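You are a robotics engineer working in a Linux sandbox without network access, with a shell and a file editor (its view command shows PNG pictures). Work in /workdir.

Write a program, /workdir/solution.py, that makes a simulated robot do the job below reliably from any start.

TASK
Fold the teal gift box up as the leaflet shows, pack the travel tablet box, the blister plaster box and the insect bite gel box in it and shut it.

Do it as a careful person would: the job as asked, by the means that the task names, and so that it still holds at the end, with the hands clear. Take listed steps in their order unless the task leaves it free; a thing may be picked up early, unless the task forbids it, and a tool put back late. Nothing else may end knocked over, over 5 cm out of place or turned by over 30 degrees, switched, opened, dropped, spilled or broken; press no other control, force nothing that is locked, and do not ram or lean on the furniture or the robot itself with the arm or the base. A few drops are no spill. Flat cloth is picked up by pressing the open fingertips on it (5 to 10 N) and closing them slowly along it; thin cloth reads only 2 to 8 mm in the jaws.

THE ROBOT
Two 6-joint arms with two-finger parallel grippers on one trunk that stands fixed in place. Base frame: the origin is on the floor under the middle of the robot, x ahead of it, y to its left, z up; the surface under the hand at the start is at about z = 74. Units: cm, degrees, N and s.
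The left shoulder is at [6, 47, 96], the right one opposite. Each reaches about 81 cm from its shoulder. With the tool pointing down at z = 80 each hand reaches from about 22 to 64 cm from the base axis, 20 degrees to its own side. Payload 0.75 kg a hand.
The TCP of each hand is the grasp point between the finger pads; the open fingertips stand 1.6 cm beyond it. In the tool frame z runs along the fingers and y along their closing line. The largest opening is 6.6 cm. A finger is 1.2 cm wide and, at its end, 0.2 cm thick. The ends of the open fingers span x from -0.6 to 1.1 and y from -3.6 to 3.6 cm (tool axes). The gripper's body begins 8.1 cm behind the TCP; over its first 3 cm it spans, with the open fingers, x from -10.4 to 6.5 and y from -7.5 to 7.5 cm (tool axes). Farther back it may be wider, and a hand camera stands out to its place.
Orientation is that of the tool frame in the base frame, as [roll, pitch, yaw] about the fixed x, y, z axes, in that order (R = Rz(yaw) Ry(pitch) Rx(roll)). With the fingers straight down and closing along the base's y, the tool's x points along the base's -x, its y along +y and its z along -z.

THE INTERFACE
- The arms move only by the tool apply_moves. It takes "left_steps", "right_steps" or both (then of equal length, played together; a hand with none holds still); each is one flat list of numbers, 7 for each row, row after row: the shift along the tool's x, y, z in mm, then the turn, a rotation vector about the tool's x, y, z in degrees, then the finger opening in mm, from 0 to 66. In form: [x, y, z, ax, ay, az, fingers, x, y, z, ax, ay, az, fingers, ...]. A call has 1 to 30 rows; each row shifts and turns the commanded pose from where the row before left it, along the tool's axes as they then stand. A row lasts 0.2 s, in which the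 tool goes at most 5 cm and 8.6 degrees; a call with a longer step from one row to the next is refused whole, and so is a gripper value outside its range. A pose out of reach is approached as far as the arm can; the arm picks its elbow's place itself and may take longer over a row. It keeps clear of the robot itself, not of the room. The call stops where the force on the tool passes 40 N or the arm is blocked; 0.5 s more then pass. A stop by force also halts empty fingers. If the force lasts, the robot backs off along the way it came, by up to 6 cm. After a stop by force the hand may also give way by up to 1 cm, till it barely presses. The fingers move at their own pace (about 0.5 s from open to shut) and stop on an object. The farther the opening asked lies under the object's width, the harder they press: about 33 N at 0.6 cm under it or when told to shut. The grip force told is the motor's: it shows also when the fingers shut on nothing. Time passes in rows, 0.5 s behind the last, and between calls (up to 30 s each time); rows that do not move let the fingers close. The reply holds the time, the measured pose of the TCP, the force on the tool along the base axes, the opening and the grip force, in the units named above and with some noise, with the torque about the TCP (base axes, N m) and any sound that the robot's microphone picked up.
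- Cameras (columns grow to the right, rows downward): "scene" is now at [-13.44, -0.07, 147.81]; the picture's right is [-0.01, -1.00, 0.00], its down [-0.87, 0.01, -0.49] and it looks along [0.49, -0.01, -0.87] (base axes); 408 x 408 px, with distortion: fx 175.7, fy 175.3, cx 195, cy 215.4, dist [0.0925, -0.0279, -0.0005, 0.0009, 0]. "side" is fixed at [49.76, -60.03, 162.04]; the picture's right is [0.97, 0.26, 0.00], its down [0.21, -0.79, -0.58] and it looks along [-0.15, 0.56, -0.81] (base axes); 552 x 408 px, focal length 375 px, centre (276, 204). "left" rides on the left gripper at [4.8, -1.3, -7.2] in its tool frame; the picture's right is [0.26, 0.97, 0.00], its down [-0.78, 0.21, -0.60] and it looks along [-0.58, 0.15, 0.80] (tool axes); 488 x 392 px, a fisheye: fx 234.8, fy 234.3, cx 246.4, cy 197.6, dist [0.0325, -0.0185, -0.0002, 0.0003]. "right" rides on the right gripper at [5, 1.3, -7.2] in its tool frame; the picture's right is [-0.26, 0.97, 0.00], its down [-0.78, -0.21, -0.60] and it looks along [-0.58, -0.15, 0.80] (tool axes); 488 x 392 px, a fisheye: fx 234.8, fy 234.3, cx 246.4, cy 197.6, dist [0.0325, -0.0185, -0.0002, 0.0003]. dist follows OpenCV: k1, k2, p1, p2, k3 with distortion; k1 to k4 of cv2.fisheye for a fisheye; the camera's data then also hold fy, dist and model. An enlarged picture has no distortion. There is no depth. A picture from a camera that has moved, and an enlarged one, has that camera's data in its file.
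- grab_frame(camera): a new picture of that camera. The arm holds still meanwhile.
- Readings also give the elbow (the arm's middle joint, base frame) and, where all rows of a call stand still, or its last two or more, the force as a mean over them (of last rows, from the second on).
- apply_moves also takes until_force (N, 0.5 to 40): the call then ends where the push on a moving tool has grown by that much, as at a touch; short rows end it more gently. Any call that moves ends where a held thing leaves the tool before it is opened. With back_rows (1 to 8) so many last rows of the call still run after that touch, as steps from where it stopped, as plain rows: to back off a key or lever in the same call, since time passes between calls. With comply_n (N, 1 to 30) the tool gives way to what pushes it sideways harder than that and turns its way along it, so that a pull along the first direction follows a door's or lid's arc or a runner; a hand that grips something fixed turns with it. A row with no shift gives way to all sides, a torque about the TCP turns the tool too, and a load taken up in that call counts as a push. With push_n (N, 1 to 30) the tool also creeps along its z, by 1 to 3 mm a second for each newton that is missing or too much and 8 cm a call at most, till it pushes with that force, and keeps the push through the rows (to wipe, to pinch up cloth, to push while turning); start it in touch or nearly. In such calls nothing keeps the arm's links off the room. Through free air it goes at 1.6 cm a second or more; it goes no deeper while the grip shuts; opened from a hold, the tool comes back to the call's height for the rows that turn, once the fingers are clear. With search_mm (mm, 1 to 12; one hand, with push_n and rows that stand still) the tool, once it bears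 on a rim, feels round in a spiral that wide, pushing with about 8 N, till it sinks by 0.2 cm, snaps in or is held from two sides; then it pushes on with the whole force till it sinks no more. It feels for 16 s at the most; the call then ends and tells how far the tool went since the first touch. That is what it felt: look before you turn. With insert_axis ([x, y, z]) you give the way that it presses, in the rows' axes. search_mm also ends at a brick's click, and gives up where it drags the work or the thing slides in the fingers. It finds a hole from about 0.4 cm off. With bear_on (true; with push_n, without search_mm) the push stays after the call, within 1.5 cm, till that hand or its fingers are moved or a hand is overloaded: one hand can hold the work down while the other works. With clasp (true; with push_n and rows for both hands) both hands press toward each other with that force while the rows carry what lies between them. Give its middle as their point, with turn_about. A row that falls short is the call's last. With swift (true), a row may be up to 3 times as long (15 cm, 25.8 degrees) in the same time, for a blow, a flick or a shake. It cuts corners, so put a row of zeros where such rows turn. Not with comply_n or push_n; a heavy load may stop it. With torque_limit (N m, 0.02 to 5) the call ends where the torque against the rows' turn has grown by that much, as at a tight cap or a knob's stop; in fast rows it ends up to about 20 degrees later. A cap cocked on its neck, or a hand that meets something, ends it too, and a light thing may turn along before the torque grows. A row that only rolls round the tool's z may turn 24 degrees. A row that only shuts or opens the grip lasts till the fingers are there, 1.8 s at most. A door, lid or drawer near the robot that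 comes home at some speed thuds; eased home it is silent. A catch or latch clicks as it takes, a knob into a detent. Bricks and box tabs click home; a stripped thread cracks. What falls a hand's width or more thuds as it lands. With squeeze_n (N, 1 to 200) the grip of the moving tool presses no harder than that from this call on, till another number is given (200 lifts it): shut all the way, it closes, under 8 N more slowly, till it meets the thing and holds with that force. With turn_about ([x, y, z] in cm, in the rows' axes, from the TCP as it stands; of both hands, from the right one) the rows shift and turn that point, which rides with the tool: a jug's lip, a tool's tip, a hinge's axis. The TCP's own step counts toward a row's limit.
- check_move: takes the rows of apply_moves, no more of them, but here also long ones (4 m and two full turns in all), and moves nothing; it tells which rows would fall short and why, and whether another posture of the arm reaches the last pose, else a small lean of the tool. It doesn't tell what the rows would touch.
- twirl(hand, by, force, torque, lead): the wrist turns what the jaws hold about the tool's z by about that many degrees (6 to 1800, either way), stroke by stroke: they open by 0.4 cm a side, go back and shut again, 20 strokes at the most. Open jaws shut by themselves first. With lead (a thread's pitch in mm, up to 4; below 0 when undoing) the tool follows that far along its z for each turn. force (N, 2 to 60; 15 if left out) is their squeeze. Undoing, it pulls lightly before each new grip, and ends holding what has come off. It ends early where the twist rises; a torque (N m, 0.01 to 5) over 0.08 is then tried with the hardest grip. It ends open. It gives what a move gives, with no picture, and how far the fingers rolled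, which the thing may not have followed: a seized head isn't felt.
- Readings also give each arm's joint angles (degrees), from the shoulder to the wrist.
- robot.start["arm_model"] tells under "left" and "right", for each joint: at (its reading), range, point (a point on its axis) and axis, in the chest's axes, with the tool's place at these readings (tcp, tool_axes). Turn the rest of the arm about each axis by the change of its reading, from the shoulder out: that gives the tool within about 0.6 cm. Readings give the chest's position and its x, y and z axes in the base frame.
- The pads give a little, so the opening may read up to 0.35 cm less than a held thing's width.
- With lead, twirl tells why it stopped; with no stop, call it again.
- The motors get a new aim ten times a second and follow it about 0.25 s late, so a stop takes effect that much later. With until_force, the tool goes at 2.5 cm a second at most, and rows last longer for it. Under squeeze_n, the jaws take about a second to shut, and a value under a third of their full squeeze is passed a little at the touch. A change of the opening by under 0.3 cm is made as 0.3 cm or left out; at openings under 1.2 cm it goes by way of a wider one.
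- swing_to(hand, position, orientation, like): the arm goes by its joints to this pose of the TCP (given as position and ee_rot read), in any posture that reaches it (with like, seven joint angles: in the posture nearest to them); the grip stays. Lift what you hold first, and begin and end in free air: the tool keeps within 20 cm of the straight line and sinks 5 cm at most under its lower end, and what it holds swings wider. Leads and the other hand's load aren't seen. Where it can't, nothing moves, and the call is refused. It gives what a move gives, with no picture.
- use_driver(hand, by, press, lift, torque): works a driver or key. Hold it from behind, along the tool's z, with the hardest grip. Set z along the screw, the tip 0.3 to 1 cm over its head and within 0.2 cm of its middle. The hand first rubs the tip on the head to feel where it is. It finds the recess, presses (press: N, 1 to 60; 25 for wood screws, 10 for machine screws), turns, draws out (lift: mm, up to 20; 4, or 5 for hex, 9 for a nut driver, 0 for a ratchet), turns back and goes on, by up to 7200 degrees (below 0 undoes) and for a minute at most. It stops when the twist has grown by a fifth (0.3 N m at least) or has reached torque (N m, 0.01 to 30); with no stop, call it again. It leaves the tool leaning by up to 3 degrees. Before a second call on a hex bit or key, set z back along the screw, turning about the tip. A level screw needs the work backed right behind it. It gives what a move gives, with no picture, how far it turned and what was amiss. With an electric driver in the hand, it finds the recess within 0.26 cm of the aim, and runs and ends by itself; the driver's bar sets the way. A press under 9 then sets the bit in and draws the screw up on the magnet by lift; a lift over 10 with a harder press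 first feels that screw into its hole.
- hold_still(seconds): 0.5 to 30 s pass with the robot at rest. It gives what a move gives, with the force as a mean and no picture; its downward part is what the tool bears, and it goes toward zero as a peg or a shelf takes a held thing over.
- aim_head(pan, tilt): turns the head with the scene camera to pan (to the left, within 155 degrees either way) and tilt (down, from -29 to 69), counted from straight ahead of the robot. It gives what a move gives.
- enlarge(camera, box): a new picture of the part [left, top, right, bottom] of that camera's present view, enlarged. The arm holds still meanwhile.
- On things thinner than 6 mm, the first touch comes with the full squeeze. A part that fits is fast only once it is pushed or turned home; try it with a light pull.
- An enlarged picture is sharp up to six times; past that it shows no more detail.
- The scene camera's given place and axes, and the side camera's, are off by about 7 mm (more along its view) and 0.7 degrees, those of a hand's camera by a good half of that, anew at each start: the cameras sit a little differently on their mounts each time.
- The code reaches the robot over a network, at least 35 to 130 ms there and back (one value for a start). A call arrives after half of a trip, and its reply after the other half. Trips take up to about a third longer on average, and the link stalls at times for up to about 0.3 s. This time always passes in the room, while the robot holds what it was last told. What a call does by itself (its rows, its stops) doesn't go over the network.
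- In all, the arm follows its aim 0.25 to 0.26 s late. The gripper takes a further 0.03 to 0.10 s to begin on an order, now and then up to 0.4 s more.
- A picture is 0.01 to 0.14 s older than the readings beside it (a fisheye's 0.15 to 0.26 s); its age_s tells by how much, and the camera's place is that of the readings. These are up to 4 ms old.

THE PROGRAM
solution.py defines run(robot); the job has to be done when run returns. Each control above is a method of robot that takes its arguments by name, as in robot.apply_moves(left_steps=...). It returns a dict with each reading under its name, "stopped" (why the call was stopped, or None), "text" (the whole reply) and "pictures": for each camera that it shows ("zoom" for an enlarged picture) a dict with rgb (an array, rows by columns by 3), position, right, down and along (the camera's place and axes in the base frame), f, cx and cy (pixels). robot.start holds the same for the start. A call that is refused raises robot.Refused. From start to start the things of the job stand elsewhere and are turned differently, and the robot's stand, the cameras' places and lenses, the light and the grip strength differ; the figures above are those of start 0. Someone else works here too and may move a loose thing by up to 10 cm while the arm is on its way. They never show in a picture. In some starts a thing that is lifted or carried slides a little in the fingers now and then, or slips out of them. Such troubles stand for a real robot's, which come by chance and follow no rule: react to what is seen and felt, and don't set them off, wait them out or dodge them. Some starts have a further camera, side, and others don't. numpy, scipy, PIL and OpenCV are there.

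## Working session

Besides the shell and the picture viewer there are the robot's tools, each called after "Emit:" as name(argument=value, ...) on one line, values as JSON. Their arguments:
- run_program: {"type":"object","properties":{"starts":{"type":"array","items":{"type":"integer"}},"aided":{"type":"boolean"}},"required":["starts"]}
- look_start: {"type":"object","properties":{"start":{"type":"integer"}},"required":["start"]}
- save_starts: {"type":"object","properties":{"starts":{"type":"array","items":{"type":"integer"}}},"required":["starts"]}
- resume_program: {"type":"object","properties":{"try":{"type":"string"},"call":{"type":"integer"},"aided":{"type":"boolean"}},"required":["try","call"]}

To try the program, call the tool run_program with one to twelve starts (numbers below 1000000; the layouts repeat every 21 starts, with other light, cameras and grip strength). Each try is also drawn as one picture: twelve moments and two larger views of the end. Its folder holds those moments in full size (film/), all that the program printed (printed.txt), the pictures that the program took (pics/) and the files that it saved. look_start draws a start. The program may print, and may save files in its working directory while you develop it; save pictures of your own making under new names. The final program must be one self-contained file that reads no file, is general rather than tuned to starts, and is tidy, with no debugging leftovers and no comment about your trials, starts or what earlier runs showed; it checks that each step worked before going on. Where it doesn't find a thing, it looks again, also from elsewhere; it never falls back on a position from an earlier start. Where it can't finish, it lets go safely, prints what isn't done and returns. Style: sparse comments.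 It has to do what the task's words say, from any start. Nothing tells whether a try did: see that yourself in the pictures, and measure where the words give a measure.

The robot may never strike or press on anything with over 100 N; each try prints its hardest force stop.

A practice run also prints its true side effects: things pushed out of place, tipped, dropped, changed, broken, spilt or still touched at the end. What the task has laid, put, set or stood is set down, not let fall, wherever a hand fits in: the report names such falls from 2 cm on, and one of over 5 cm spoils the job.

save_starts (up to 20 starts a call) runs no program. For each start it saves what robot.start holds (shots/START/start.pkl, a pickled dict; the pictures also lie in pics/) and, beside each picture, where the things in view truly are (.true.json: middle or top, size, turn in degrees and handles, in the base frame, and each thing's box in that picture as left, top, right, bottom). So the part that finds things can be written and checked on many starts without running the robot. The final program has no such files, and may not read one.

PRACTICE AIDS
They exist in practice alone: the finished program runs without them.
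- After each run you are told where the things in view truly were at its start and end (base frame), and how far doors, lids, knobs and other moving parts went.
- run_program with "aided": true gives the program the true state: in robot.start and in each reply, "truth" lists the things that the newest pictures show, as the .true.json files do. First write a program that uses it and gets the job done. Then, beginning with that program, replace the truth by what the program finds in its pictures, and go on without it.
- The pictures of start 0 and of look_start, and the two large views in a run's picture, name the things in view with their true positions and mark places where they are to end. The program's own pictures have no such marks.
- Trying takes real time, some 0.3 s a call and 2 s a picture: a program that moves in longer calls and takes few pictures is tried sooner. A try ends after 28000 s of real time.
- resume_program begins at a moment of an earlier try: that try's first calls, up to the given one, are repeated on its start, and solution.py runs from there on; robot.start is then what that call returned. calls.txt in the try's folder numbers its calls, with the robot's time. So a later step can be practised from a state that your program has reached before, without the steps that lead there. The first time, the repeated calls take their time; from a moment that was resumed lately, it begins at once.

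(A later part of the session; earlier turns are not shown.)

```bash
cd /workdir && cat dev/c_box.py dev/e_job.py dev/d_pack.py
```

```text
# ---------------------------------------------------------------- the things

def both_halves(half):
    return half + [(-u, v) for u, v in half[::-1]]


def blank_panels():
    """For each panel of the flat blank: its parent, the way out from its crease, its outline and its uncut sides."""
    panels = {
        'base': (None, None, both_halves([(8.65, -7.65), (8.65, 7.65)]), (0, 1, 2)),
        'front': ('base', (0, -1), both_halves([(8.65, -7.65), (8.65, -12.45)]), (1,)),
        'top': ('front', (0, -1), both_halves([(8.5, -12.45), (8.5, -13.15)]), (1,)),
        'inner': ('top', (0, -1), both_halves([(8.35, -13.15), (8.15, -17.63), (6.65, -17.63), (6.5, -17.87),
                                               (3.2, -17.87), (3.05, -17.63)]), ()),
        'back': ('base', (0, 1), both_halves([(8.65, 7.65), (8.65, 12.45)]), (1,)),
        'lid': ('back', (0, 1), both_halves([(8.2, 12.45), (8.2, 26.77)]), (0, 1, 2)),
        'flap': ('lid', (0, 1), both_halves([(7.85, 26.77), (6.6, 30.7)]), ())}
    for s in (-1, 1):
        for name, parent, out, outline, uncut in (
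                (('side', s), 'base', (s, 0), [(8.65, -7.3), (13.45, -7.3), (13.45, 7.3), (8.65, 7.3)], (0, 2)),
                (('ear', s, -1), ('side', s), (0, -1),
                 [(8.9, -7.3), (8.9, -13.15), (12.2, -13.15), (13.22, -11.2), (13.22, -7.3)], ()),
                (('ear', s, 1), ('side', s), (0, 1), [(8.9, 7.3), (8.9, 12.7), (12.25, 12.7), (13.3, 10.8), (13.3, 7.3)], ()),
                (('wing', s), 'lid', (s, 0),
                 [(8.2, 12.9), (9.7, 13.55), (11.0, 15.1), (12.3, 17.4), (12.3, 24.4), (8.2, 26.0)], ())):
            panels[name] = (parent, out, [(s * u, v) for u, v in outline], uncut)
    return panels


PANELS = blank_panels()
HINGES = list(PANELS)[1:]
ROLLED = {'front': 90, 'top': 88, 'inner': 92}


class Box:
    """The base's frame: u toward the robot, v toward the lid, so mirrored when the lid lies to the left."""

    def __init__(self, centre, yaw, angles=None):
        self.c, self.yaw = vec(centre[0], centre[1], TABLE), yaw
        self.angles = dict.fromkeys(HINGES, 0.0) | (angles or {})
        self.flip = 1 if cos(yaw) < 0 else -1
        self.A = rot(Z * yaw) @ np.diag([self.flip, 1, 1])

    def at(self, *p):
        return self.c + self.A @ vec(*p)

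    def dir(self, *p):
        return self.A @ vec(*p)

    def placed(self, centre, yaw):
        return Box(centre, yaw, self.angles)

    def bent(self, angles):
        return Box(self.c, self.yaw, self.angles | angles)

    def frames(self):
        """For each panel, the map from the flat blank's middle plane to the room."""
        out = {'base': (self.A, self.at(0, 0, CARD / 2))}
        for name, (parent, way, outline, _) in list(PANELS.items())[1:]:
            turn, pivot = rot(vec(way[1], -way[0], 0) * self.angles[name]), vec(*outline[0], 0)
            R, p = out[parent]
            out[name] = R @ turn, p + R @ (pivot - turn @ pivot)
        return out


class Carton:
    def __init__(self, name, size, hue):
        self.name, self.size, self.hue = name, vec(*size), hue
        self.c = self.axis = None

    def corners(self, centre=None, axis=None):
        if centre is None:
            centre, axis = self.c, self.axis
        return np.array([centre + a * axis * self.size[0] / 2 + b * np.cross(Z, axis) * self.size[1] / 2
                         for a, b in ((1, 1), (1, -1), (-1, -1), (-1, 1))])
# ---------------------------------------------------------------- the job

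SIDES = [('side', s) for s in (-1, 1)]
EARS = [('ear', s, e) for e in (1, -1) for s in (-1, 1)]


def beyond(outline, points):
    return min(-cv2.pointPolygonTest(outline, p[:2].tolist(), True) for p in points)


class Job(Folder, Packer, Eyes, Debug):
    def __init__(self, robot):
        self.rig = Rig(robot)
        self.cartons = [Carton('travel tablet box', (8.5, 4.0, 1.8), -93),
                        Carton('blister plaster box', (9.0, 4.2, 1.7), -46),
                        Carton('insect bite gel box', (10.0, 3.0, 2.0), 131)]
        self.head_shift, self.head_turn = np.zeros(3), np.eye(3)
        self.holder = self.carrying = None
        self.pressed = self.parted = self.flush = False
        self.free, self.attempt = [], 0

    def until(self, done, step, what, tries=5, look=None):
        """Repeats a step until a fresh look shows that it has worked."""
        for self.attempt in range(tries):
            if done():
                return
            try:
                step()
                self.park(*self.idle())
            except Failed as trouble:
                self.note('STOP %s' % trouble)
                self.back_off()
            (look or self.look)()
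        if not done():
            raise Failed(what)

    def idle(self):
        return [a for a in self.rig.arms.values() if a is not self.holder]

    def back_off(self):
        """After a broken-off move: sets down what is carried, lets go and takes the free hands away."""
        if self.holder and not self.holder.aim.force.any():
            self.holder = None
        for attempt in range(4):
            try:
                if self.carrying and not attempt:
                    self.hover(*self.carrying, 8)
                    self.set_down(*self.carrying)
                self.carrying = None
                for arm in self.idle():
                    if arm.aim is not arm.park:
                        arm.aim = arm.pose().moved(width=min(arm.width + 1.2, 6.6))
                        self.rig.go(arm, arm.aim, arm.aim, arm.aim.moved(-1.5 * attempt * arm.aim.R[:, 2]), squeeze_n=200)
                return self.park(*self.idle())
            except Failed as trouble:
                self.note('STOP again %s' % trouble)
        raise Failed('getting the hands clear')

    def station(self, y):
        x = np.clip(self.table.edge + 8.9, 42, 44.5)
        return vec(x, self.box.flip * (y + np.sign(y) * 0.45 * (x - 42)), TABLE)

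    def askew(self):
        return wrap(90 + 90 * self.box.flip - self.box.yaw)

    def secure(self, arm, v, lean, y):
        """Has that hand hold the base down, at the place on the table where the next folds are made."""
        if self.holder is not arm:
            self.release()
            self.hold(arm, v, lean)
            self.holder = arm
        if np.linalg.norm(self.box.c - self.station(y)) > 2:
            self.slide(arm, self.station(y))
            self.look()
        if arm is self.back:
            self.square(self.front, -11, self.angle('front'))
        else:
            self.square(self.back, 19, self.angle('back'))
        self.rig.bear_down(arm, 20)
        self.note('held', arm)

    def square(self, arm, v, raised=0):
        if abs(self.askew()) > 5 and raised < 12:
            self.swivel(arm, v, self.askew())
            self.look()

    def release(self):
        if self.holder:
            self.holder = None
            self.park(*self.idle())
            self.look()

    def zone(self):
        """The part of the table that the blank and the hands sweep."""
        box = self.box
        goals = [box.placed(self.station(y), 90 + 90 * box.flip) for y in (-7, 3)]
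        points = [b.at(u, v, 0) for b, m in zip([box] + goals, (0, 0.5, 4.5))
                  for u in (-13.5 - m / 2, 13.5 + m / 2) for v in (-18 - m, 31 + m)]
        return cv2.convexHull(np.float32(points)[:, :2].copy())

    def free_spot(self, arm, carton, lean):
        others, zone = [c.c for c in self.cartons if c is not carton], self.zone()
        spots = sorted((vec(x, y, TABLE) for x in range(30, 66, 2) for y in range(-60, 61, 2)),
                       key=lambda p: np.linalg.norm(p - carton.c))
        for spot in spots:
            if (self.table.bears(spot, 7) and beyond(zone, carton.corners(spot, X)) > 2
                    and all(np.linalg.norm(spot - p) > 11.5 for p in others) and graspable(arm, spot, -X, lean)
                    and all(graspable(arm, spot + d, -X, LEAN) for d in (2 * X, -3 * X))):
                return spot
        raise Failed('there is no free place for the %s' % carton.name)

    def set_aside(self, carton):
        arm = self.nearer_arm(carton)
        grasp = self.grasp(arm, carton, (LEAN, 12, 2, 32))
        if not grasp:
            return self.draw_in(arm, carton)
        spot = self.free_spot(arm, carton, grasp[1])
        self.pick(arm, carton, *grasp)
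        self.put(arm, carton, spot, -X, grasp[1], 4.5)

    def make_room(self):
        def out_of_way(carton):
            return beyond(self.zone(), carton.corners()) > 0.5 and self.grasp(self.nearer_arm(carton), carton, [LEAN])

        for carton in self.cartons:
            self.find(carton)
        for carton in self.cartons:
            self.until(lambda: out_of_way(carton), lambda: self.set_aside(carton), 'moving the %s aside' % carton.name,
                       8, lambda: self.find(carton))

    def centre_blank(self):
        goal = self.box.placed(self.station(-7), 90 + 90 * self.box.flip)
        self.until(lambda: np.linalg.norm(self.box.c - goal.c) < 1.5 and abs(self.askew()) < 3,
                   lambda: self.drag(goal), 'centring the blank', 8)

    def angle(self, *hinge):
        return self.box.angles[hinge if len(hinge) > 1 else hinge[0]]

    def fold_sides(self):
        def fold(side):
            self.secure(self.front, -1.8, 42, -7)
            if self.angle('side', side) < 18:
                lifted = self.prise(self.back, self.side_crease(side, -0.5, 30), 4.8, *((30, 0.15) if side < 0 else (42, 0)))
                if lifted < 25:
                    return
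                self.box = self.box.bent({('side', side): 0.55 * (lifted - 14)})
                self.park(self.back)
                self.look()
            self.push_side(self.back, side, max(self.angle('side', side), 7))

        for side in (-1, 1):
            self.free = [('side', side), ('ear', side, -1), ('ear', side, 1)]
            self.until(lambda: self.angle('side', side) > 82, lambda: fold(side), 'folding a side up', 8,
                       self.look_over if side < 0 else self.look)

    def fold_ears(self):
        def fold(side, end):
            if end > 0:
                self.secure(self.front, -1.8, 42, -7)
            else:
                self.secure(self.back, 4, 42, 3)
            self.sweep_ear(self.back if end > 0 else self.front, side, end)

        for i, ear in enumerate(EARS):
            self.free = SIDES + EARS[i:]
            self.until(lambda: self.angle(ear) > 82, lambda: fold(*ear[1:]), 'folding an ear in')

    def fold_front(self):
        def fold():
            arm = self.front
            self.secure(self.back, 4, 42, 3)
            if stands() and not self.pressed:
                self.press_ridge(arm)
                self.pressed = True
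                return
            self.pressed = False
            if sum(map(self.angle, ROLLED)) < 10 and self.prise(arm, self.front_crease(-13.15), 4.5, 50) < 40:
                return
            if stands():
                self.straddle_front(arm)
            else:
                for side in (-1, 1):
                    if self.angle('side', side) < 83:
                        self.nudge(arm, side)
                self.roll_front(arm)
            self.seat_front(arm)

        def stands():
            return self.angle('front') > 80

        self.free = SIDES + list(ROLLED)
        self.until(lambda: stands() and self.pressed and ('click' in self.rig.heard or self.attempt > 6), fold,
                   'rolling the front wall into its slots', 10)
        self.box = self.box.bent(ROLLED | dict.fromkeys(SIDES + EARS, 89.5))

    def fold_back(self):
        def fold():
            self.secure(self.front, 1, 28, 3)
            if self.angle('flap') < 12 and self.angle('back') < 4:
                self.prise(self.back, self.back_crease(26.77), 3.9, 50, -0.05)
            else:
                self.swing_back(self.back)

        self.free = ['back', 'flap']
        self.until(lambda: self.angle('back') > 22, fold, 'folding the back wall up', 8)

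    def fold_lid(self):
        def bend(hinge, angle, move, *side):
            def step():
                self.secure(self.front, 1, 28, 3)
                move(self.back, *side)

            self.until(lambda: self.angle(hinge) > angle, step, 'bending the wings and the flap of the lid')

        for side in (-1, 1):
            bend(('wing', side), 50, self.twist_wing, side)
            bend(('wing', side), 90, self.crimp_wing, side)
        bend('flap', 36, self.twist_flap)
        self.release()

    def inside(self, carton):
        return np.all(np.abs((carton.corners() - self.box.at(0, 0.3, 0)) @ self.box.A)[:, :2] < (8, 7))

    def pack(self):
        def pack(carton, u):
            arm = self.nearer_arm(carton)
            grasp = self.grasp(arm, carton, [LEAN])
            if not grasp:
                return self.set_aside(carton)
            axis = self.box.dir(0, 1 if arm is self.back else -1, 0)
            self.pick(arm, carton, *grasp)
            self.put(arm, carton, self.box.at(u, 0.3, CARD), axis, LEAN, 17.5 if arm is self.back else 8)
            self.clear(arm, height=17)

        def look(carton):
            self.look()
            self.find(carton)
            self.cartons_seen(carton)

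        for carton, u in zip(self.cartons, (3.3, -3.3, 0)):
            if not u:
                self.until(lambda: self.parted, lambda: self.spread(self.front, *self.cartons[:2]), 'making room in the box')
            self.find(carton)
            self.until(lambda: self.inside(carton), lambda: pack(carton, u), 'packing the ' + carton.name, 8,
                       lambda: look(carton))

    def shut(self):
        def lower():
            self.anchor(self.front)
            self.lower_lid()
            self.tuck_flap()
            self.flush = False

        def tucked():
            return self.angle('back') + self.angle('lid') > 165

        self.free = ['back', 'lid', 'flap']
        self.until(lambda: tucked() and self.flush, lambda: self.press_rim() if tucked() else lower(), 'shutting the lid', 6)
# ---------------------------------------------------------------- moves on the cartons

LEAN = 22


def gripping(point, axis, lean, width):
    """Jaws across a carton that lies along that axis, the hand leaning back toward the axis."""
    return Pose(point + Z * (0.55 + 0.49 * abs(sin(lean))), tool_frame(-Z * cos(lean) - axis * sin(lean), axis), width)


def graspable(arm, point, axis, lean):
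    pose = gripping(point, axis, lean, 6.6)
    return arm.reaches(pose, 3) and arm.reaches(pose.moved(7 * Z), 3)


class Packer:
    """The moves that shift the cartons."""

    def nearer_arm(self, carton):
        return min(self.rig.arms.values(), key=lambda a: np.linalg.norm(a.shoulder - carton.c))

    def grasp(self, arm, carton, leans):
        axes = sorted((carton.axis, -carton.axis), key=lambda a: a @ (carton.c - arm.shoulder))
        return next(((a, lean) for lean in leans for a in axes if graspable(arm, carton.c, a, lean)), None)

    def draw_in(self, arm, carton):
        """Slides a carton to an easier reach with a fingertip on its top."""
        top = carton.c + Z * carton.size[2]
        way = (arm.shoulder - top) * [1, 1, 0]
        way *= np.clip(np.linalg.norm(way) - 52, -8, 12) / np.linalg.norm(way)
        strokes = (track(arm, [top + 0.6 * unit(way) + t * way for t in np.linspace(0, share, 4)], margin)
                   for margin in (6, 2) for share in (1, 0.6, 0.3))
        poses = next(filter(None, strokes), None)
        if not poses:
            raise Failed('the %s is out of reach' % carton.name)
        self.hover(arm, poses[0].moved(width=6.6), 8)
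        self.confirm_carton(arm, carton)
        self.rub({arm: poses}, 7)

    def pick(self, arm, carton, axis, lean):
        rig = self.rig
        self.hover(arm, gripping(carton.c, axis, lean, 6.6), 8)
        self.confirm_carton(arm, carton)
        width = carton.size[1] + 1.4 if np.linalg.norm(carton.c - self.box.c) < 8 else 6.6
        pose = gripping(carton.c, carton.axis * np.sign(carton.axis @ axis), lean, width)
        rig.go(arm, pose.moved(2.5 * Z), learn=True)
        rig.settle(arm)
        rig.go(arm, pose, step=0.6, learn=True)
        for _ in range(5):
            before = arm.width
            rig.go(arm, *[pose.moved(width=0)] * 3, step=0.5, squeeze_n=10)
            if before - arm.width < 0.1:
                break
        self.note('picked w=%s g=%s' % (arm.width, arm.grip), arm)
        self.check_grip(arm, carton)
        self.carrying = arm, pose

    def check_grip(self, arm, carton):
        if not 1.2 < arm.width < carton.size[1] + 0.4:
            self.carrying = None
            raise Stopped('the %s is not in the jaws' % carton.name)

    def set_down(self, arm, pose):
        rig, pose = self.rig, pose.moved(width=0)
        rig.go(arm, pose, pose.moved(force=-2 * Z), step=0.6)
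        self.note('put', arm)
        self.carrying = None
        loose = pose.moved(width=arm.width + 0.7)
        rig.go(arm, loose, loose, loose, loose.moved(2.5 * Z), step=0.6, squeeze_n=200)

    def put(self, arm, carton, point, axis, lean, height):
        rig, pose = self.rig, gripping(point, axis, lean, 0)
        self.hover(arm, pose, height)
        self.check_grip(arm, carton)
        rig.go(arm, pose.moved(2.5 * Z), learn=True)
        rig.settle(arm)
        self.check_grip(arm, carton)
        carton.c, carton.axis = point, axis
        self.set_down(arm, pose)

    def spread(self, arm, near, far):
        """Pushes two packed cartons apart with both fingertips, which also squares them."""
        def between(u, height):
            return Crease(self.box, (u, 0.3), (0, -1), (1, 0), 10, 1).pose((0, height), 0, 5, 0)

        gap = np.clip(((near.c + far.c) / 2 - self.box.c) @ self.box.dir(1, 0, 0), -1.5, 1.5)
        self.note('gap %.2f' % gap)
        self.approach(arm, between(gap, 0.9), above=2.5)
        self.rig.go(arm, *[between(u, 0.9) for u in (gap, -1.55, -1.55, 2, 2, 0)], step=0.5)
        self.note('spread', arm)
        self.parted = True
```

```bash
cd /workdir && sed -n 1,300p dev/d_fold.py
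```

```text
# ---------------------------------------------------------------- moves on the card

class Crease:
    """Tool poses in the plane across a crease: points are (outward, up), a positive tilt leans over the box."""

    def __init__(self, box, origin, out, along, lean, camera):
        self.origin, self.out, self.along = box.at(*origin, 0), box.dir(*out, 0), box.dir(*along, 0)
        self.lean, self.camera = lean, camera

    def pose(self, point, tilt, width, finger, force=(0, 0)):
        """Puts the outer fingertip (1), the inner one (-1) or their middle (0) at that point."""
        across = self.out * cos(tilt) + Z * sin(tilt)
        down = self.out * sin(tilt) - Z * cos(tilt)
        R = tool_frame(down * cos(self.lean) - self.along * sin(self.lean), self.along * self.camera)
        tip = (self.origin + self.out * point[0] + Z * point[1] - finger * across * (width / 2 + 0.07)
               - down * 0.49 * abs(sin(self.lean)))
        return Pose(tip, R, width, self.out * force[0] + Z * force[1])

    def tip(self, pose, finger):
        """Where a fingertip is in that pose."""
        across = pose.R[:, 1] * np.sign(pose.R[:, 1] @ self.out)
        point = pose.tip + finger * across * (pose.width / 2 + 0.07) - self.origin
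        return vec(point @ self.out, point[2] - 0.49 * abs(sin(self.lean)))

    def span(self, inner, outer, force):
        """Puts both fingertips at given points."""
        gap = np.asarray(outer) - inner
        return self.pose(inner, atan2(gap[1], gap[0]), np.linalg.norm(gap) - 0.14, -1, force)


def on_wall(wall, roll, radius):
    """A point on the inner wall's back, seen from the front crease."""
    return (polar(4.8, wall) + polar(0.7, wall + np.clip(roll - 22, 0, 90)) + polar(radius, wall + roll)
            + polar(0.2, wall + roll - 90) + [0, 0.15])


def leaning(arm, tip, tilt, width=0.0):
    radial = unit((tip - arm.shoulder) * [1, 1, 0])
    return Pose(tip + Z * 0.49 * sin(tilt), tool_frame(radial * sin(tilt) - Z * cos(tilt), -radial), width)


def track(arm, points, margin=6):
    """The most upright poses in which the arm reaches all those points, or None."""
    for tilt in range(5, 51, 5):
        poses = [leaning(arm, point, tilt) for point in points]
        if all(arm.reaches(pose, margin) for pose in poses):
            return poses


class Folder:
    """The moves that work the card."""

    def clear(self, *arms, height=11):
        self.rig.move({a: [a.aim.moved(force=0 * Z),
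                           a.aim.moved(Z * max(0, TABLE + height - a.aim.tip[2]), force=0 * Z)] for a in arms})

    def park(self, *arms, shift=0):
        arms = [a for a in arms if a.aim is not a.park or np.any(shift)]
        if arms:
            self.clear(*arms)
            self.rig.travel(*[(a, a.park.moved(shift) if np.any(shift) else a.park) for a in arms])

    def hover(self, arm, pose, height):
        self.clear(arm, height=height)
        self.rig.travel((arm, within_reach(arm, pose.moved(Z * max(0, TABLE + height - pose.tip[2]), force=0 * Z), 2)))

    def approach(self, arm, pose, height=11, above=1.2):
        self.hover(arm, pose, height)
        if not self.held():
            self.confirm()
        self.rig.go(arm, pose.moved(Z * above, force=0 * Z), learn=True)
        self.rig.settle(arm)

    def held(self):
        return any(a.aim.force.any() for a in self.rig.arms.values())

    def rub(self, tracks, press):
        """Presses shut fingertips on something and slides it along."""
        rig = self.rig
        rig.move({a: [t[0].moved(Z)] for a, t in tracks.items()}, learn=True)
        rig.move({a: [t[0], t[0].moved(force=-press * Z)] for a, t in tracks.items()}, 0.4)
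        rig.move({a: [p.moved(force=press * (0.45 * unit(p.tip - q.tip + 1e-6) - Z)) for q, p in zip(t, t[1:])]
                  for a, t in tracks.items()}, 0.8)
        rig.move({a: [a.pose().moved(force=-4 * Z), a.pose().moved(Z)] for a in tracks}, 0.5)

    def drag(self, goal):
        """Slides the flat blank, with both hands where it has to turn."""
        start = self.box
        stages = [start.placed(start.c + 1.1 * t * (goal.c - start.c), start.yaw + 1.3 * t * wrap(goal.yaw - start.yaw))
                  for t in np.linspace(0, 1, 6)]

        def first(arm, spots):
            ways = ([box.at(u, v, CARD) for box in stages] for u, v in spots)
            return next(filter(None, (track(arm, w) for w in ways if min(p[0] for p in w) > self.table.edge + 2.5)), None)

        tracks = {self.front: first(self.front, [(u, v) for v in (-10, -5) for u in (0, 5, -5)]),
                  self.back: first(self.back, [(u, v) for v in (19, 23, 15) for u in (0, 5, -5)])}
        if not all(tracks.values()):
            stages = [start.placed(box.c + t * X * 2, start.yaw) for t, box in zip(np.linspace(0, 1, 6), stages)]
            arm = min(tracks, key=lambda a: np.linalg.norm(a.shoulder - start.c))
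            tracks = {arm: first(arm, [(u, v) for v in (3, -3) for u in (0, -5)])}
            if not tracks[arm]:
                raise Failed('the blank is out of reach')
        self.rig.travel(*[(a, t[0].moved(5 * Z)) for a, t in tracks.items()])
        self.confirm(1.0)
        self.rub(tracks, 14)
        self.box = stages[4]

    def holding(self, arm, v, lean):
        side = 1 if arm is self.back else -1
        R = tool_frame(self.box.dir(0, -side * sin(lean), -cos(lean)), self.box.dir(1, 0, 0))
        return Pose(self.box.at(0, v, CARD + 0.1), R, 0)

    def hold(self, arm, v, lean):
        pose = self.holding(arm, v, lean)
        self.approach(arm, pose)
        self.rig.go(arm, pose, pose.moved(force=-27 * Z), step=0.6)

    def slide(self, arm, centre):
        """Moves the box along with the hand that holds it."""
        shift = centre - self.box.c
        force = -12 * Z + 4 * unit(shift)
        self.rig.go(arm, arm.aim.moved(force=force), arm.aim.moved(shift, force=force),
                    arm.aim.moved(shift, force=-25 * Z), step=0.8)
        self.box = self.box.placed(centre, self.box.yaw)

    def swivel(self, arm, v, turn):
        """Turns the box about the hand that holds it."""
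        pivot, spot = self.holder.pose().tip * [1, 1, 0], self.box.at(0, v, CARD)
        poses = track(arm, [pivot + rot(Z * (turn + np.sign(turn)) * t) @ (spot - pivot) for t in np.linspace(0, 1, 4)])
        if poses:
            self.hover(arm, poses[0], 9)
            firm = self.holder.aim.moved((self.holder.pose().tip - self.holder.aim.tip) * [1, 1, 0])
            self.rig.go(self.holder, firm.moved(force=-9 * Z), step=0.6)
            self.rub({arm: poses}, 16)
            self.rig.go(self.holder, firm, step=0.6)
            self.park(arm)

    def side_crease(self, side, v, lean, camera=-1):
        return Crease(self.box, (8.65 * side, v), (side, 0), (0, 1), lean, camera)

    def front_crease(self, v=-7.65, lean=4):
        return Crease(self.box, (0, v), (0, -1), (1, 0), lean, 1)

    def back_crease(self, v=7.65, lean=0):
        return Crease(self.box, (0, v), (0, 1), (1, 0), lean, 1)

    def prise(self, arm, crease, length, top, bite=0.0):
        """One tip presses inside a flat crease, the other squeezes the panel's edge and lifts it; returns how far."""
        rig, bite = self.rig, bite + 0.07 * (self.attempt % 4)
        down = crease.pose((length + 0.5, 0), -3, min(6.55, length + 2.4), 1)
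        self.approach(arm, down)
        rig.go(arm, down, down.moved(force=-6 * Z), step=0.4)
        level = crease.tip(arm.pose(), -1)[1] - 0.1

        def spanning(angle, gap, slide=0.0):
            edge = polar(length, angle) + [outer - length - gap, level - 0.2]
            pose = crease.span((inner + slide, level), edge, (-10, -24) if slide else (-4, -16))
            return pose.moved(-crease.out * bite * (slide > 0), width=pose.width - 0.6 * slide)

        inner, outer = (crease.tip(arm.pose(), finger)[0] for finger in (-1, 1))
        for gap in (0, 0.4, 0.4, 0.4, 0.4):
            rig.go(arm, *[spanning(0, gap)] * 2, step=0.6, squeeze_n=16)
            before, (inner, outer) = outer, (crease.tip(arm.pose(), finger)[0] for finger in (-1, 1))
            if gap and (arm.grip > 5 or before - outer < 0.12):
                break
        self.note('close', arm, crease)
        lifted, slide = 0, np.clip(-0.3 - 0.6 * inner, 0.35, 0.6)
        for angles in ((0, 0, 1, 3, 6, 9, 12), (15, 18, 21), (24, top * 0.85), (top,)):
            rig.go(arm, *[spanning(a, 0.55, slide) for a in angles], step=0.6, squeeze_n=16)
            self.note('prised', arm, crease)
            if arm.grip < 2:
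                break
            lifted = angles[-1]
        loose = arm.aim = arm.pose().moved(width=arm.width + 0.4, force=-12 * Z)
        rig.go(arm, loose, loose.moved(0.3 * Z, force=0 * Z), loose.moved(Z + 0.5 * crease.out, force=0 * Z),
               step=0.9, squeeze_n=200)
        return lifted

    def feel(self, arm, way, force, reach):
        """Creeps that way until the hand bears on something; returns how far it went."""
        start, gone = arm.aim, 0
        for _ in range(6):
            self.rig.go(arm, *[start.moved(way * (gone + 0.12), force=way * force)] * 2, step=0.5)
            before, gone = gone, (arm.pose().tip - start.tip) @ way
            if gone - before < 0.12 or gone > reach:
                break
        self.note('feel %.2f' % gone)
        return gone

    def push_side(self, arm, side, rest, top=156):
        """Swings a side that stands ajar over with the outer finger, so far that it springs back to upright."""
        rig, crease = self.rig, self.side_crease(side, 3.6, 28 if side < 0 else 16)
        under = np.clip(4.8 * sin(rest) - 0.2, 0.3, 1.1)

        def arc(angle, force, off=0.0):
            if angle < 75:
                point = polar(4.8, angle) - polar(np.interp(angle, [rest, 75], [under, 1.15]), 75)
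            else:
                point = polar(np.interp(angle, [90, 135], [3.65, 4]), angle) + polar(0.15, angle - 90)
            return crease.pose(point + [off + 0.07, 0.05], np.interp(angle, [90, 150], [-8, -3]), 6, 1,
                               polar(force, max(angle, 50) + 90))

        self.approach(arm, arc(rest, 0, 1.3), above=1.5)
        rig.go(arm, arc(rest, 0, 1.3), arc(rest, 0, 0.3), step=0.5, learn=True)
        off = np.clip(0.3 - self.feel(arm, -crease.out, 6, 0.8), -0.5, 0.4)
        rig.go(arm, *[arc(a, np.interp(a, [30, 60, 135], [7, 6, 9]), off * min(1, 2 - a / 75))
                      for a in np.linspace(rest, 135, 19)[1:]], step=0.6)
        self.note('pushed', arm, crease)
        for force in (11, 15, 19, 23, 26, 28):
            tip = crease.tip(arm.pose(), 1)
            angle = atan2(tip[1] - 0.35, tip[0]) % 360
            if angle > top:
                break
            aim = crease.pose(tip + polar(0.25, angle + 100), -3, 6, 1, polar(force, max(angle + 105, 255)))
            rig.go(arm, aim, aim, step=0.5)
        else:
            self.note('prebear %.0f' % angle, arm, crease)
            rig.bear_down(arm, 27)
        self.note('bear %.0f' % angle, arm, crease)
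        rig.go(arm, *[arc(a, 0).moved(Z * (top - a) / 30) for a in np.linspace(top - 5, 65, 5)], step=1.2)

    def sweep_ear(self, arm, side, end):
        """Sweeps an ear round with one fingertip, low down so as not to tip the side over."""
        box, top = self.box, 182 if end > 0 else 177 - 2 * side
        wall, start = min(box.angles['side', side], 90), min(box.angles['ear', side, end], 60) - 22
        R = tool_frame(box.dir(0, -end * sin(22), -cos(22)), box.dir(0, -end, 0))

        def arc(angle, lift=0.0):
            height = np.interp(angle, [60, 135], [1.5, 3.3])
            gap = np.interp(angle, [-40, 0, 45, 90, 135, 170], [0.5, 0.15, 0.45, 0.6, 0.85, 0.85])
            width = np.interp(angle, [-50, 0], [5.2, 3.0])
            along, inward = polar(4.0, angle) + polar(gap, angle - 90)
            u = 8.65 + (height + (angle > 100)) * cos(wall) - inward - width / 2 - 0.07
            return Pose(box.at(side * u, end * (7.3 + along), height + 0.2 + lift), R, width)

        self.approach(arm, arc(start), above=0.3)
        self.rig.go(arm, *[arc(a) for a in np.linspace(start, top, 15)], step=0.8)
        self.note('ear', arm)
        self.box = box.bent({('ear', side, end): 90})
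        self.rig.go(arm, *[arc(a, (top - a) / 40) for a in np.linspace(top, 95, 4)], step=1.2)

    def nudge(self, arm, side):
        """Sets a side upright again."""
        crease = self.side_crease(side, -3, -25, 1)
        beside = crease.pose((2.4, 3.6), 8, 4.5, 1)
        self.approach(arm, beside, above=0.3)
        self.rig.go(arm, beside, crease.pose((-0.1, 3.6), 8, 4.5, 1, (-3, 0)), step=0.5)
        self.note('nudge', arm, crease)
        self.rig.go(arm, crease.pose((1.0, 3.6), 8, 4.5, 1), step=0.3)
        self.box = self.box.bent({('side', side): 86})

    def roll_front(self, arm):
        """Raises the front wall and curls the inner wall over the ears."""
        rig, crease, angles = self.rig, self.front_crease(), self.box.angles
        wall, roll = max(angles['front'], 0), angles['top'] + angles['inner']

        def under(wall, roll, depth, force):
            point = on_wall(wall, roll, 4.5) - polar(depth, 78) - [0.15, 0]
            return crease.pose(np.maximum(point, [-9, 0.1]), -38, 0, -1, polar(force, 150))

        def behind(wall, roll, radius, width, force):
            return crease.pose(on_wall(wall, roll, radius), -38, width, -1, polar(force, wall + roll + 80))

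        def astride(roll, lift=0.0):
            radius, height, force = (np.interp(roll, [70, 100, 128, 150, 156], values) for values in (
                (1.8, 1.8, 2.2, 3.8, 3.85), (4.2, 3, 2.6, 1.85, 1.55), (9, 11, 11, 6, 5)))
            return crease.span(on_wall(89, roll, radius) + [0, lift], (0.25, height), (0, 0 if lift else -force))

        def outside(wall, off, tilt):
            return crease.pose(polar(4.8, wall) - polar(1.1, max(wall, 75)) + [0.2 + off, 0], tilt, 6.6, 1, (-4, 0))

        rise = [behind(a, max(b, roll), *rest) for a, b, *rest in (
            (70, 32, 2.0, 6.2, 3), (90, 28, 1.6, 6.2, 5), (90, 50, 1.7, 6.2, 10), (90, 70, 1.8, 5.5, 12),
            (89, 88, 1.8, 4.2, 12))]
        if roll > 72:
            self.approach(arm, outside(wall, 1.3, -8))
            rig.go(arm, outside(wall, 1.3, -8), *[outside(a, 0, -8) for a in np.linspace(wall, 89, 5)],
                   outside(89, 0, np.interp(roll, [70, 120], [-46, -25])), step=0.6)
            self.note('outside', arm, crease)
            rise = [astride(min(roll, 100), 0.8), astride(min(roll, 100))]
        elif wall > 30:
            self.approach(arm, behind(wall, roll, 2.0, 5, 0).moved(1.5 * crease.out + 0.5 * Z), above=0.6)
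        else:
            start = under(wall, roll, 0.9, 0)
            self.approach(arm, start.moved(1.2 * crease.out), above=0.6)
            rig.go(arm, start.moved(1.2 * crease.out), start.moved(0.3 * crease.out), step=0.5, learn=True)
            self.feel(arm, -crease.out, 5, 0.6)
            lift = [under(max(a, wall), b, depth, 3) for a, b, depth in ((5, 22, 0.8), (15, 33, 1.0), (28, 45, 1.4))
                    if a + b > wall + roll]
            rig.go(arm, *lift, behind(50, 38, 2.8, 3, 3), *rise, astride(100), step=0.6)
            self.note('raised', arm, crease)
            # This first stroke levers the ears into the inner wall's way; easing off lets them spring back.
            rig.go(arm, *[pose.moved(force=0 * Z) for pose in rise[::-1]], step=1.0)
        self.box = self.box.bent({'front': 52, 'top': 40, 'inner': 30})
        inward = -crease.out * min(0.15 + 0.1 * self.attempt, 0.4)
        rig.go(arm, *rise, astride(105).moved(inward), astride(119).moved(inward), step=0.5)
        self.note('tuck', arm, crease)
        if crease.tip(arm.pose(), -1)[1] > 4.45 or crease.tip(arm.pose(), 1)[0] > 1.1:
            raise Stopped('the inner wall sticks on the ears')
```

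```bash
cd /workdir && sed -n 300,530p dev/d_fold.py
```

```text
            raise Stopped('the inner wall sticks on the ears')
        rig.go(arm, *[astride(a) for a in (128, 139, 150, 156)], step=0.4)
        self.note('tucked', arm, crease)

    def straddle_front(self, arm):
        pose = self.front_crease().pose((1, 1.5), 0, 4.4, 1)
        self.approach(arm, pose, above=4.5)
        self.rig.go(arm, pose, step=0.8)

    def seat_front(self, arm):
        """Squeezes the rolled wall and rocks the hand, to lift the tabs over the base and then into their slots."""
        rig, crease = self.rig, self.front_crease()
        height = 1.5 - np.clip(arm.pose().tip[2] - arm.aim.tip[2], -0.2, 0.4)

        def rock(tilt, force):
            pose = crease.pose((0.15, height), tilt, np.clip(arm.width - 0.4, 1, 2), 1, (0, -force))
            rig.go(arm, pose.moved(width=0), step=0.4)
            self.note('seat %d' % tilt, arm, crease)
            return arm.width

        if not any(0.6 < rock(tilt, 2) < 1.3 for tilt in (2, -4, -9, -14, -19)):
            raise Stopped('the inner wall does not come upright')
        for tilt, force in ((-8, 2), (0, 10), (7, 20), (13, 22)):
            rock(tilt, force)
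            if tilt > 2 and 'click' in rig.heard:
                break
        rig.go(arm, *[arm.pose().moved(width=3.5)] * 2)
        self.box = self.box.bent(ROLLED)

    def press_ridge(self, arm):
        """Presses the rolled wall home, with a fingertip near each tab."""
        pose = Crease(self.box, (0, -7.15), (1, 0), (0, 1), 0, -1).pose((0, 5.15), 0, 6, 0)
        self.approach(arm, pose)
        self.rig.go(arm, pose, pose.moved(force=-22 * Z), step=0.4)
        self.rig.bear_down(arm, 24)
        self.note('ridge', arm)

    def expect_card(self, arm):
        if not 0.08 < arm.width < 1.3:
            raise Stopped('the card is not in the jaws')

    def swing_back(self, arm):
        """Takes the flap, draws the back wall up by it and lowers it again to where it will rest."""
        rig, start, flap = self.rig, self.box.angles['back'], np.clip(self.box.angles['flap'], 17, 70)

        def pinch(slope, width, pull=0):
            tilt = min(max(flap, 42) - 90 + slope, 18)
            point = polar(19.12, slope) + polar(2.2, tilt + 90 if slope > start else slope + flap) + [0, 0.15]
            crease = self.back_crease(lean=np.interp(slope, [35, 88], [0, 30]))
            return crease.pose(point, tilt, width, 0, polar(pull, slope + 20))

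        ready = pinch(start, 2.2 if flap < 35 else 4)
        self.approach(arm, ready.moved(-3 * ready.R[:, 2]), above=0.3)
        rig.go(arm, ready, *[pinch(start, 0)] * 3, step=0.5)
        self.note('pinched %.2f' % arm.width, arm)
        self.expect_card(arm)
        rig.go(arm, *[pinch(a, 0, 9) for a in np.linspace(start + 4, 87, 10)], step=1.2)
        self.note('lifted', arm)
        rig.go(arm, *[pinch(a, 0, 3) for a in np.linspace(87, 36, 7)], step=1.5)
        self.note('lowered', arm)
        self.let_go(arm)

    def let_go(self, arm):
        loose = arm.aim.moved(width=2.2, force=0 * Z)
        self.rig.go(arm, loose, loose, loose.moved(-4 * loose.R[:, 2]))

    def at_wing(self, side, raised, point, turn, width):
        """A hand that points down the lid from its end; the point is (outward, off the lid) from the wing's crease."""
        R, p = self.box.bent({'back': self.box.angles['back'] + raised}).frames()['lid']
        return Pose(R @ vec(side * (8.2 + point[0]), 22.9, point[1]) + p,
                    tool_frame(-R @ Y, R @ vec(side * cos(turn), 0, sin(turn))), width)

    def come_along(self, arm, pose):
        ready = pose.moved(-4 * pose.R[:, 2])
        self.hover(arm, pose.moved(-9 * pose.R[:, 2]), 12)
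        self.rig.go(arm, ready, learn=True)
        self.rig.settle(arm)
        self.rig.go(arm, pose, step=0.8, learn=True)

    def twist_wing(self, arm, side):
        """Pinches a wing's end and turns it up about its crease."""
        rig, rest, lift = self.rig, self.box.angles['wing', side], max(0, 37 - self.box.angles['back'])

        def pinch(angle, width):
            return self.at_wing(side, lift * min((angle - rest) / 40, 1), polar(3.0, angle), angle, width)

        self.come_along(arm, pinch(rest, 5))
        rig.go(arm, *[pinch(rest, 0)] * 4, step=0.5)
        self.note('pinched %.2f' % arm.width, arm)
        self.expect_card(arm)
        self.box = self.box.bent({('wing', side): 25})
        rig.go(arm, *[pinch(a, 0) for a in np.linspace(rest, 122, 10)])
        self.note('twisted %.2f' % arm.width, arm)
        self.expect_card(arm)
        self.box = self.box.bent({('wing', side): 63})
        loose = self.at_wing(side, 0, polar(3.2, 65), 65, 2.5)
        rig.go(arm, *[pinch(a, 0) for a in (110, 95, 80, 65)], pinch(65, 2.5), loose,
               loose.moved(-9 * loose.R[:, 2] + 4 * Z))

    def crimp_wing(self, arm, side):
        """Squeezes a raised wing flat on to the lid, with one finger under the lid."""
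        rig, rest = self.rig, self.box.angles['wing', side]

        def span(under, over, raised):
            gap = over - under
            return self.at_wing(side, raised, (under + over) / 2, atan2(gap[1], gap[0]) + 90, np.linalg.norm(gap))

        def folded(angle):
            under = vec(np.interp(angle, [60, 90, 130], [-2.2, -4.2, -3.4]), -0.15)
            return span(under, polar(np.interp(angle, [90, 150], [3.9, 3.5]), angle) + polar(0.2, angle - 90), 4)

        edge = polar(3.9, rest)
        under, over = vec(edge[0] - 4.2, -0.15), edge + [1.1, 0]
        self.come_along(arm, span(under, over, -4))
        rig.go(arm, span(under, over, 4), *[folded(a) for a in (rest, 90, 105, 120, 140, 160)],
               *[folded(172).moved(width=0)] * 3, step=0.8)
        self.note('crimped %.2f' % arm.width, arm)
        if 0.36 < arm.width < 1.3:
            self.box = self.box.bent({('wing', side): 97})
        loose = span(vec(-1.5, -1), vec(0.2, 5.3), 0)
        rig.go(arm, folded(130), folded(100).moved(width=5.8), loose, loose.moved(-9 * loose.R[:, 2]), step=1.2)

    def twist_flap(self, arm):
        """Pinches the flap and bends it a little past square, so that it keeps some spring to hold the lid."""
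        rig, slope, rest = self.rig, self.box.angles['back'], self.box.angles['flap']

        def pinch(angle, width, lead=0):
            wall = slope - np.interp(angle, [50, 100], [0, slope - 20])
            point = polar(19.12, wall) + polar(1.9, wall + angle) + [0, 0.15]
            return self.back_crease().pose(point, wall + angle + lead - 90, width, 0)

        self.come_along(arm, pinch(rest, 5))
        rig.go(arm, *[pinch(rest, 0)] * 4, step=0.5)
        self.note('pinched %.2f' % arm.width, arm)
        self.expect_card(arm)
        rig.go(arm, *[pinch(a, 0, 8) for a in np.linspace(rest, 99, 8)])
        self.note('twisted %.2f' % arm.width, arm)
        rig.go(arm, *[pinch(a, 0) for a in (90, 70, 50)])
        self.let_go(arm)

    def anchor(self, arm):
        pose = self.front_crease().pose((-0.35, 5.1), -44, 0, 1)
        self.approach(arm, pose)
        self.rig.go(arm, pose, pose.moved(force=-22 * Z), step=0.6)

    def on_lid(self, wall, force=0, off=0.0):
        """The pose of a shut hand against the lid's end."""
        point = polar(19.12, wall) + [off, 0.15] + polar(0.15, wall - 45) - polar(1.8, np.clip(wall, 78, 90))
        return self.back_crease().pose(np.maximum(point, [-99, 0.3]), -38, 0, -1, polar(force, 168))

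    def over_back(self, lid, force=0, backing=0):
        """One fingertip on the lid, the other behind the back wall."""
        inner = vec(0, 4.95) + polar(4.6, 90 + lid) + polar(0.15, lid)
        outer = vec(np.interp(lid, [45, 58], [1.1, 0.15]), np.interp(lid, [45, 58], [4.8, 4.1]))
        if lid < 45:
            outer = inner + polar(np.interp(lid, [0, 45], [3, 5.6]), -38)
        return self.back_crease().span(inner, outer, polar(force, 180 + min(lid + 15, 90)) - [backing, 0])

    def lower_lid(self):
        """Raises the back wall and brings the lid over until its wings are inside."""
        rig, arm = self.rig, self.back
        wall, lid = self.box.angles['back'], self.box.angles['lid']

        def behind(angle, off, force):
            return self.back_crease().pose(polar(4.2, angle) + polar(0.2, angle - 90) + [off, 0],
                                           max(angle - 134, -66), 5, 1, polar(force, angle + 90))

        if wall + lid < 86:
            self.hover(arm, self.on_lid(wall + lid - 4, 0, 4.5), 16)
            rig.go(arm, self.on_lid(wall + lid - 4, 0, 4.5), self.on_lid(wall + lid - 4, 0, 1.5))
            rig.go(arm, *[self.on_lid(a, 3) for a in np.linspace(wall + lid, 90, 7)], step=1.2)
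            self.note('up', arm)
            rig.go(arm, self.over_back(0, 5), step=1.2)
            rig.go(arm, *[self.over_back(a, 5) for a in (20, 40, 50)], step=0.7)
        else:
            self.hover(arm, behind(wall, 5, 0), 11)
            rig.go(arm, behind(wall, 5, 0), behind(wall, 2, 0))
            rig.go(arm, *[behind(a, 0, 5) for a in np.linspace(wall, 90, 5)], step=0.6)
            self.note('behind', arm)
        rig.go(arm, self.over_back(58, 3, 2), step=0.7)
        self.note('lowered', arm, self.back_crease())

    def tuck_flap(self):
        """Straddles the lid's end, bends the flap in and takes the lid down, while the other hand backs the box up."""
        rig, front, back = self.rig, self.front, self.back
        crease = self.front_crease(lean=15)

        def astride(slope, flap, force):
            corner = vec(-15.3 - miss, 4.95) + polar(14.32, slope)
            inner = corner - polar(2.5, slope) + polar(0.15, slope + 90)
            outer = corner + polar(2.9, slope - flap) + polar(0.2, slope - flap + 90)
            return crease.span(inner, outer, polar(force, slope - flap - 90) + polar(2, slope - 90))

        miss = 0
        first = astride(27, 36, 0)
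        rig.go(front, front.aim.moved(force=0 * Z), front.aim.moved(4 * crease.out + Z, force=0 * Z),
               first.moved(7 * crease.out + 4 * Z), first.moved(-crease.out + 4 * Z))
        rig.go(front, first, step=0.6)
        self.note('first', front, crease)
        for slope, flap, force in ((26, 60, 2), (24, 80, 5), (22, 95, 7), (20, 103, 8), (18, 103, 8), (13.5, 103, 8)):
            rig.move({front: [astride(slope, flap, force)], back: [self.over_back(58, 0, 1 + 0.8 * force)]}, 0.4)
            lag = (crease.tip(front.pose(), 1) - crease.tip(front.aim, 1))[0]
            lag += (self.back_crease().tip(back.pose(), 1) - self.back_crease().tip(back.aim, 1))[0]
            self.note(f'f{slope} {flap} {lag - miss:.2f}', front, crease)
            miss = np.clip(0.3 * miss + 0.7 * lag, -0.8, 0.8)

        def flat(height, force):
            return crease.pose((-3.4, height), -14, 5, -1, (0, -force))

        rig.move({front: [flat(7.7, 3)], back: [self.over_back(58, 0, 3)]}, 0.6)
        self.note('open', front, crease)
        rig.go(front, flat(5.9, 6), step=0.4)
        self.note('down', front, crease)
        rig.go(back, back.aim.moved(force=0 * Z), back.aim.moved(Z - crease.out, force=0 * Z), step=0.4)

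    def press_rim(self):
        """Presses the lid's edge down and feels whether it has come flush with the front wall."""
        crease = self.front_crease()
        pose = crease.pose((-0.6, 5.05), 0, 1.8, 1)
        self.approach(self.front, pose, above=2.5)
        self.rig.go(self.front, pose, pose.moved(force=-26 * Z), step=0.4)
        self.note('rim', self.front, crease)
        self.flush = crease.tip(self.front.pose(), 1)[1] < 5.6
```

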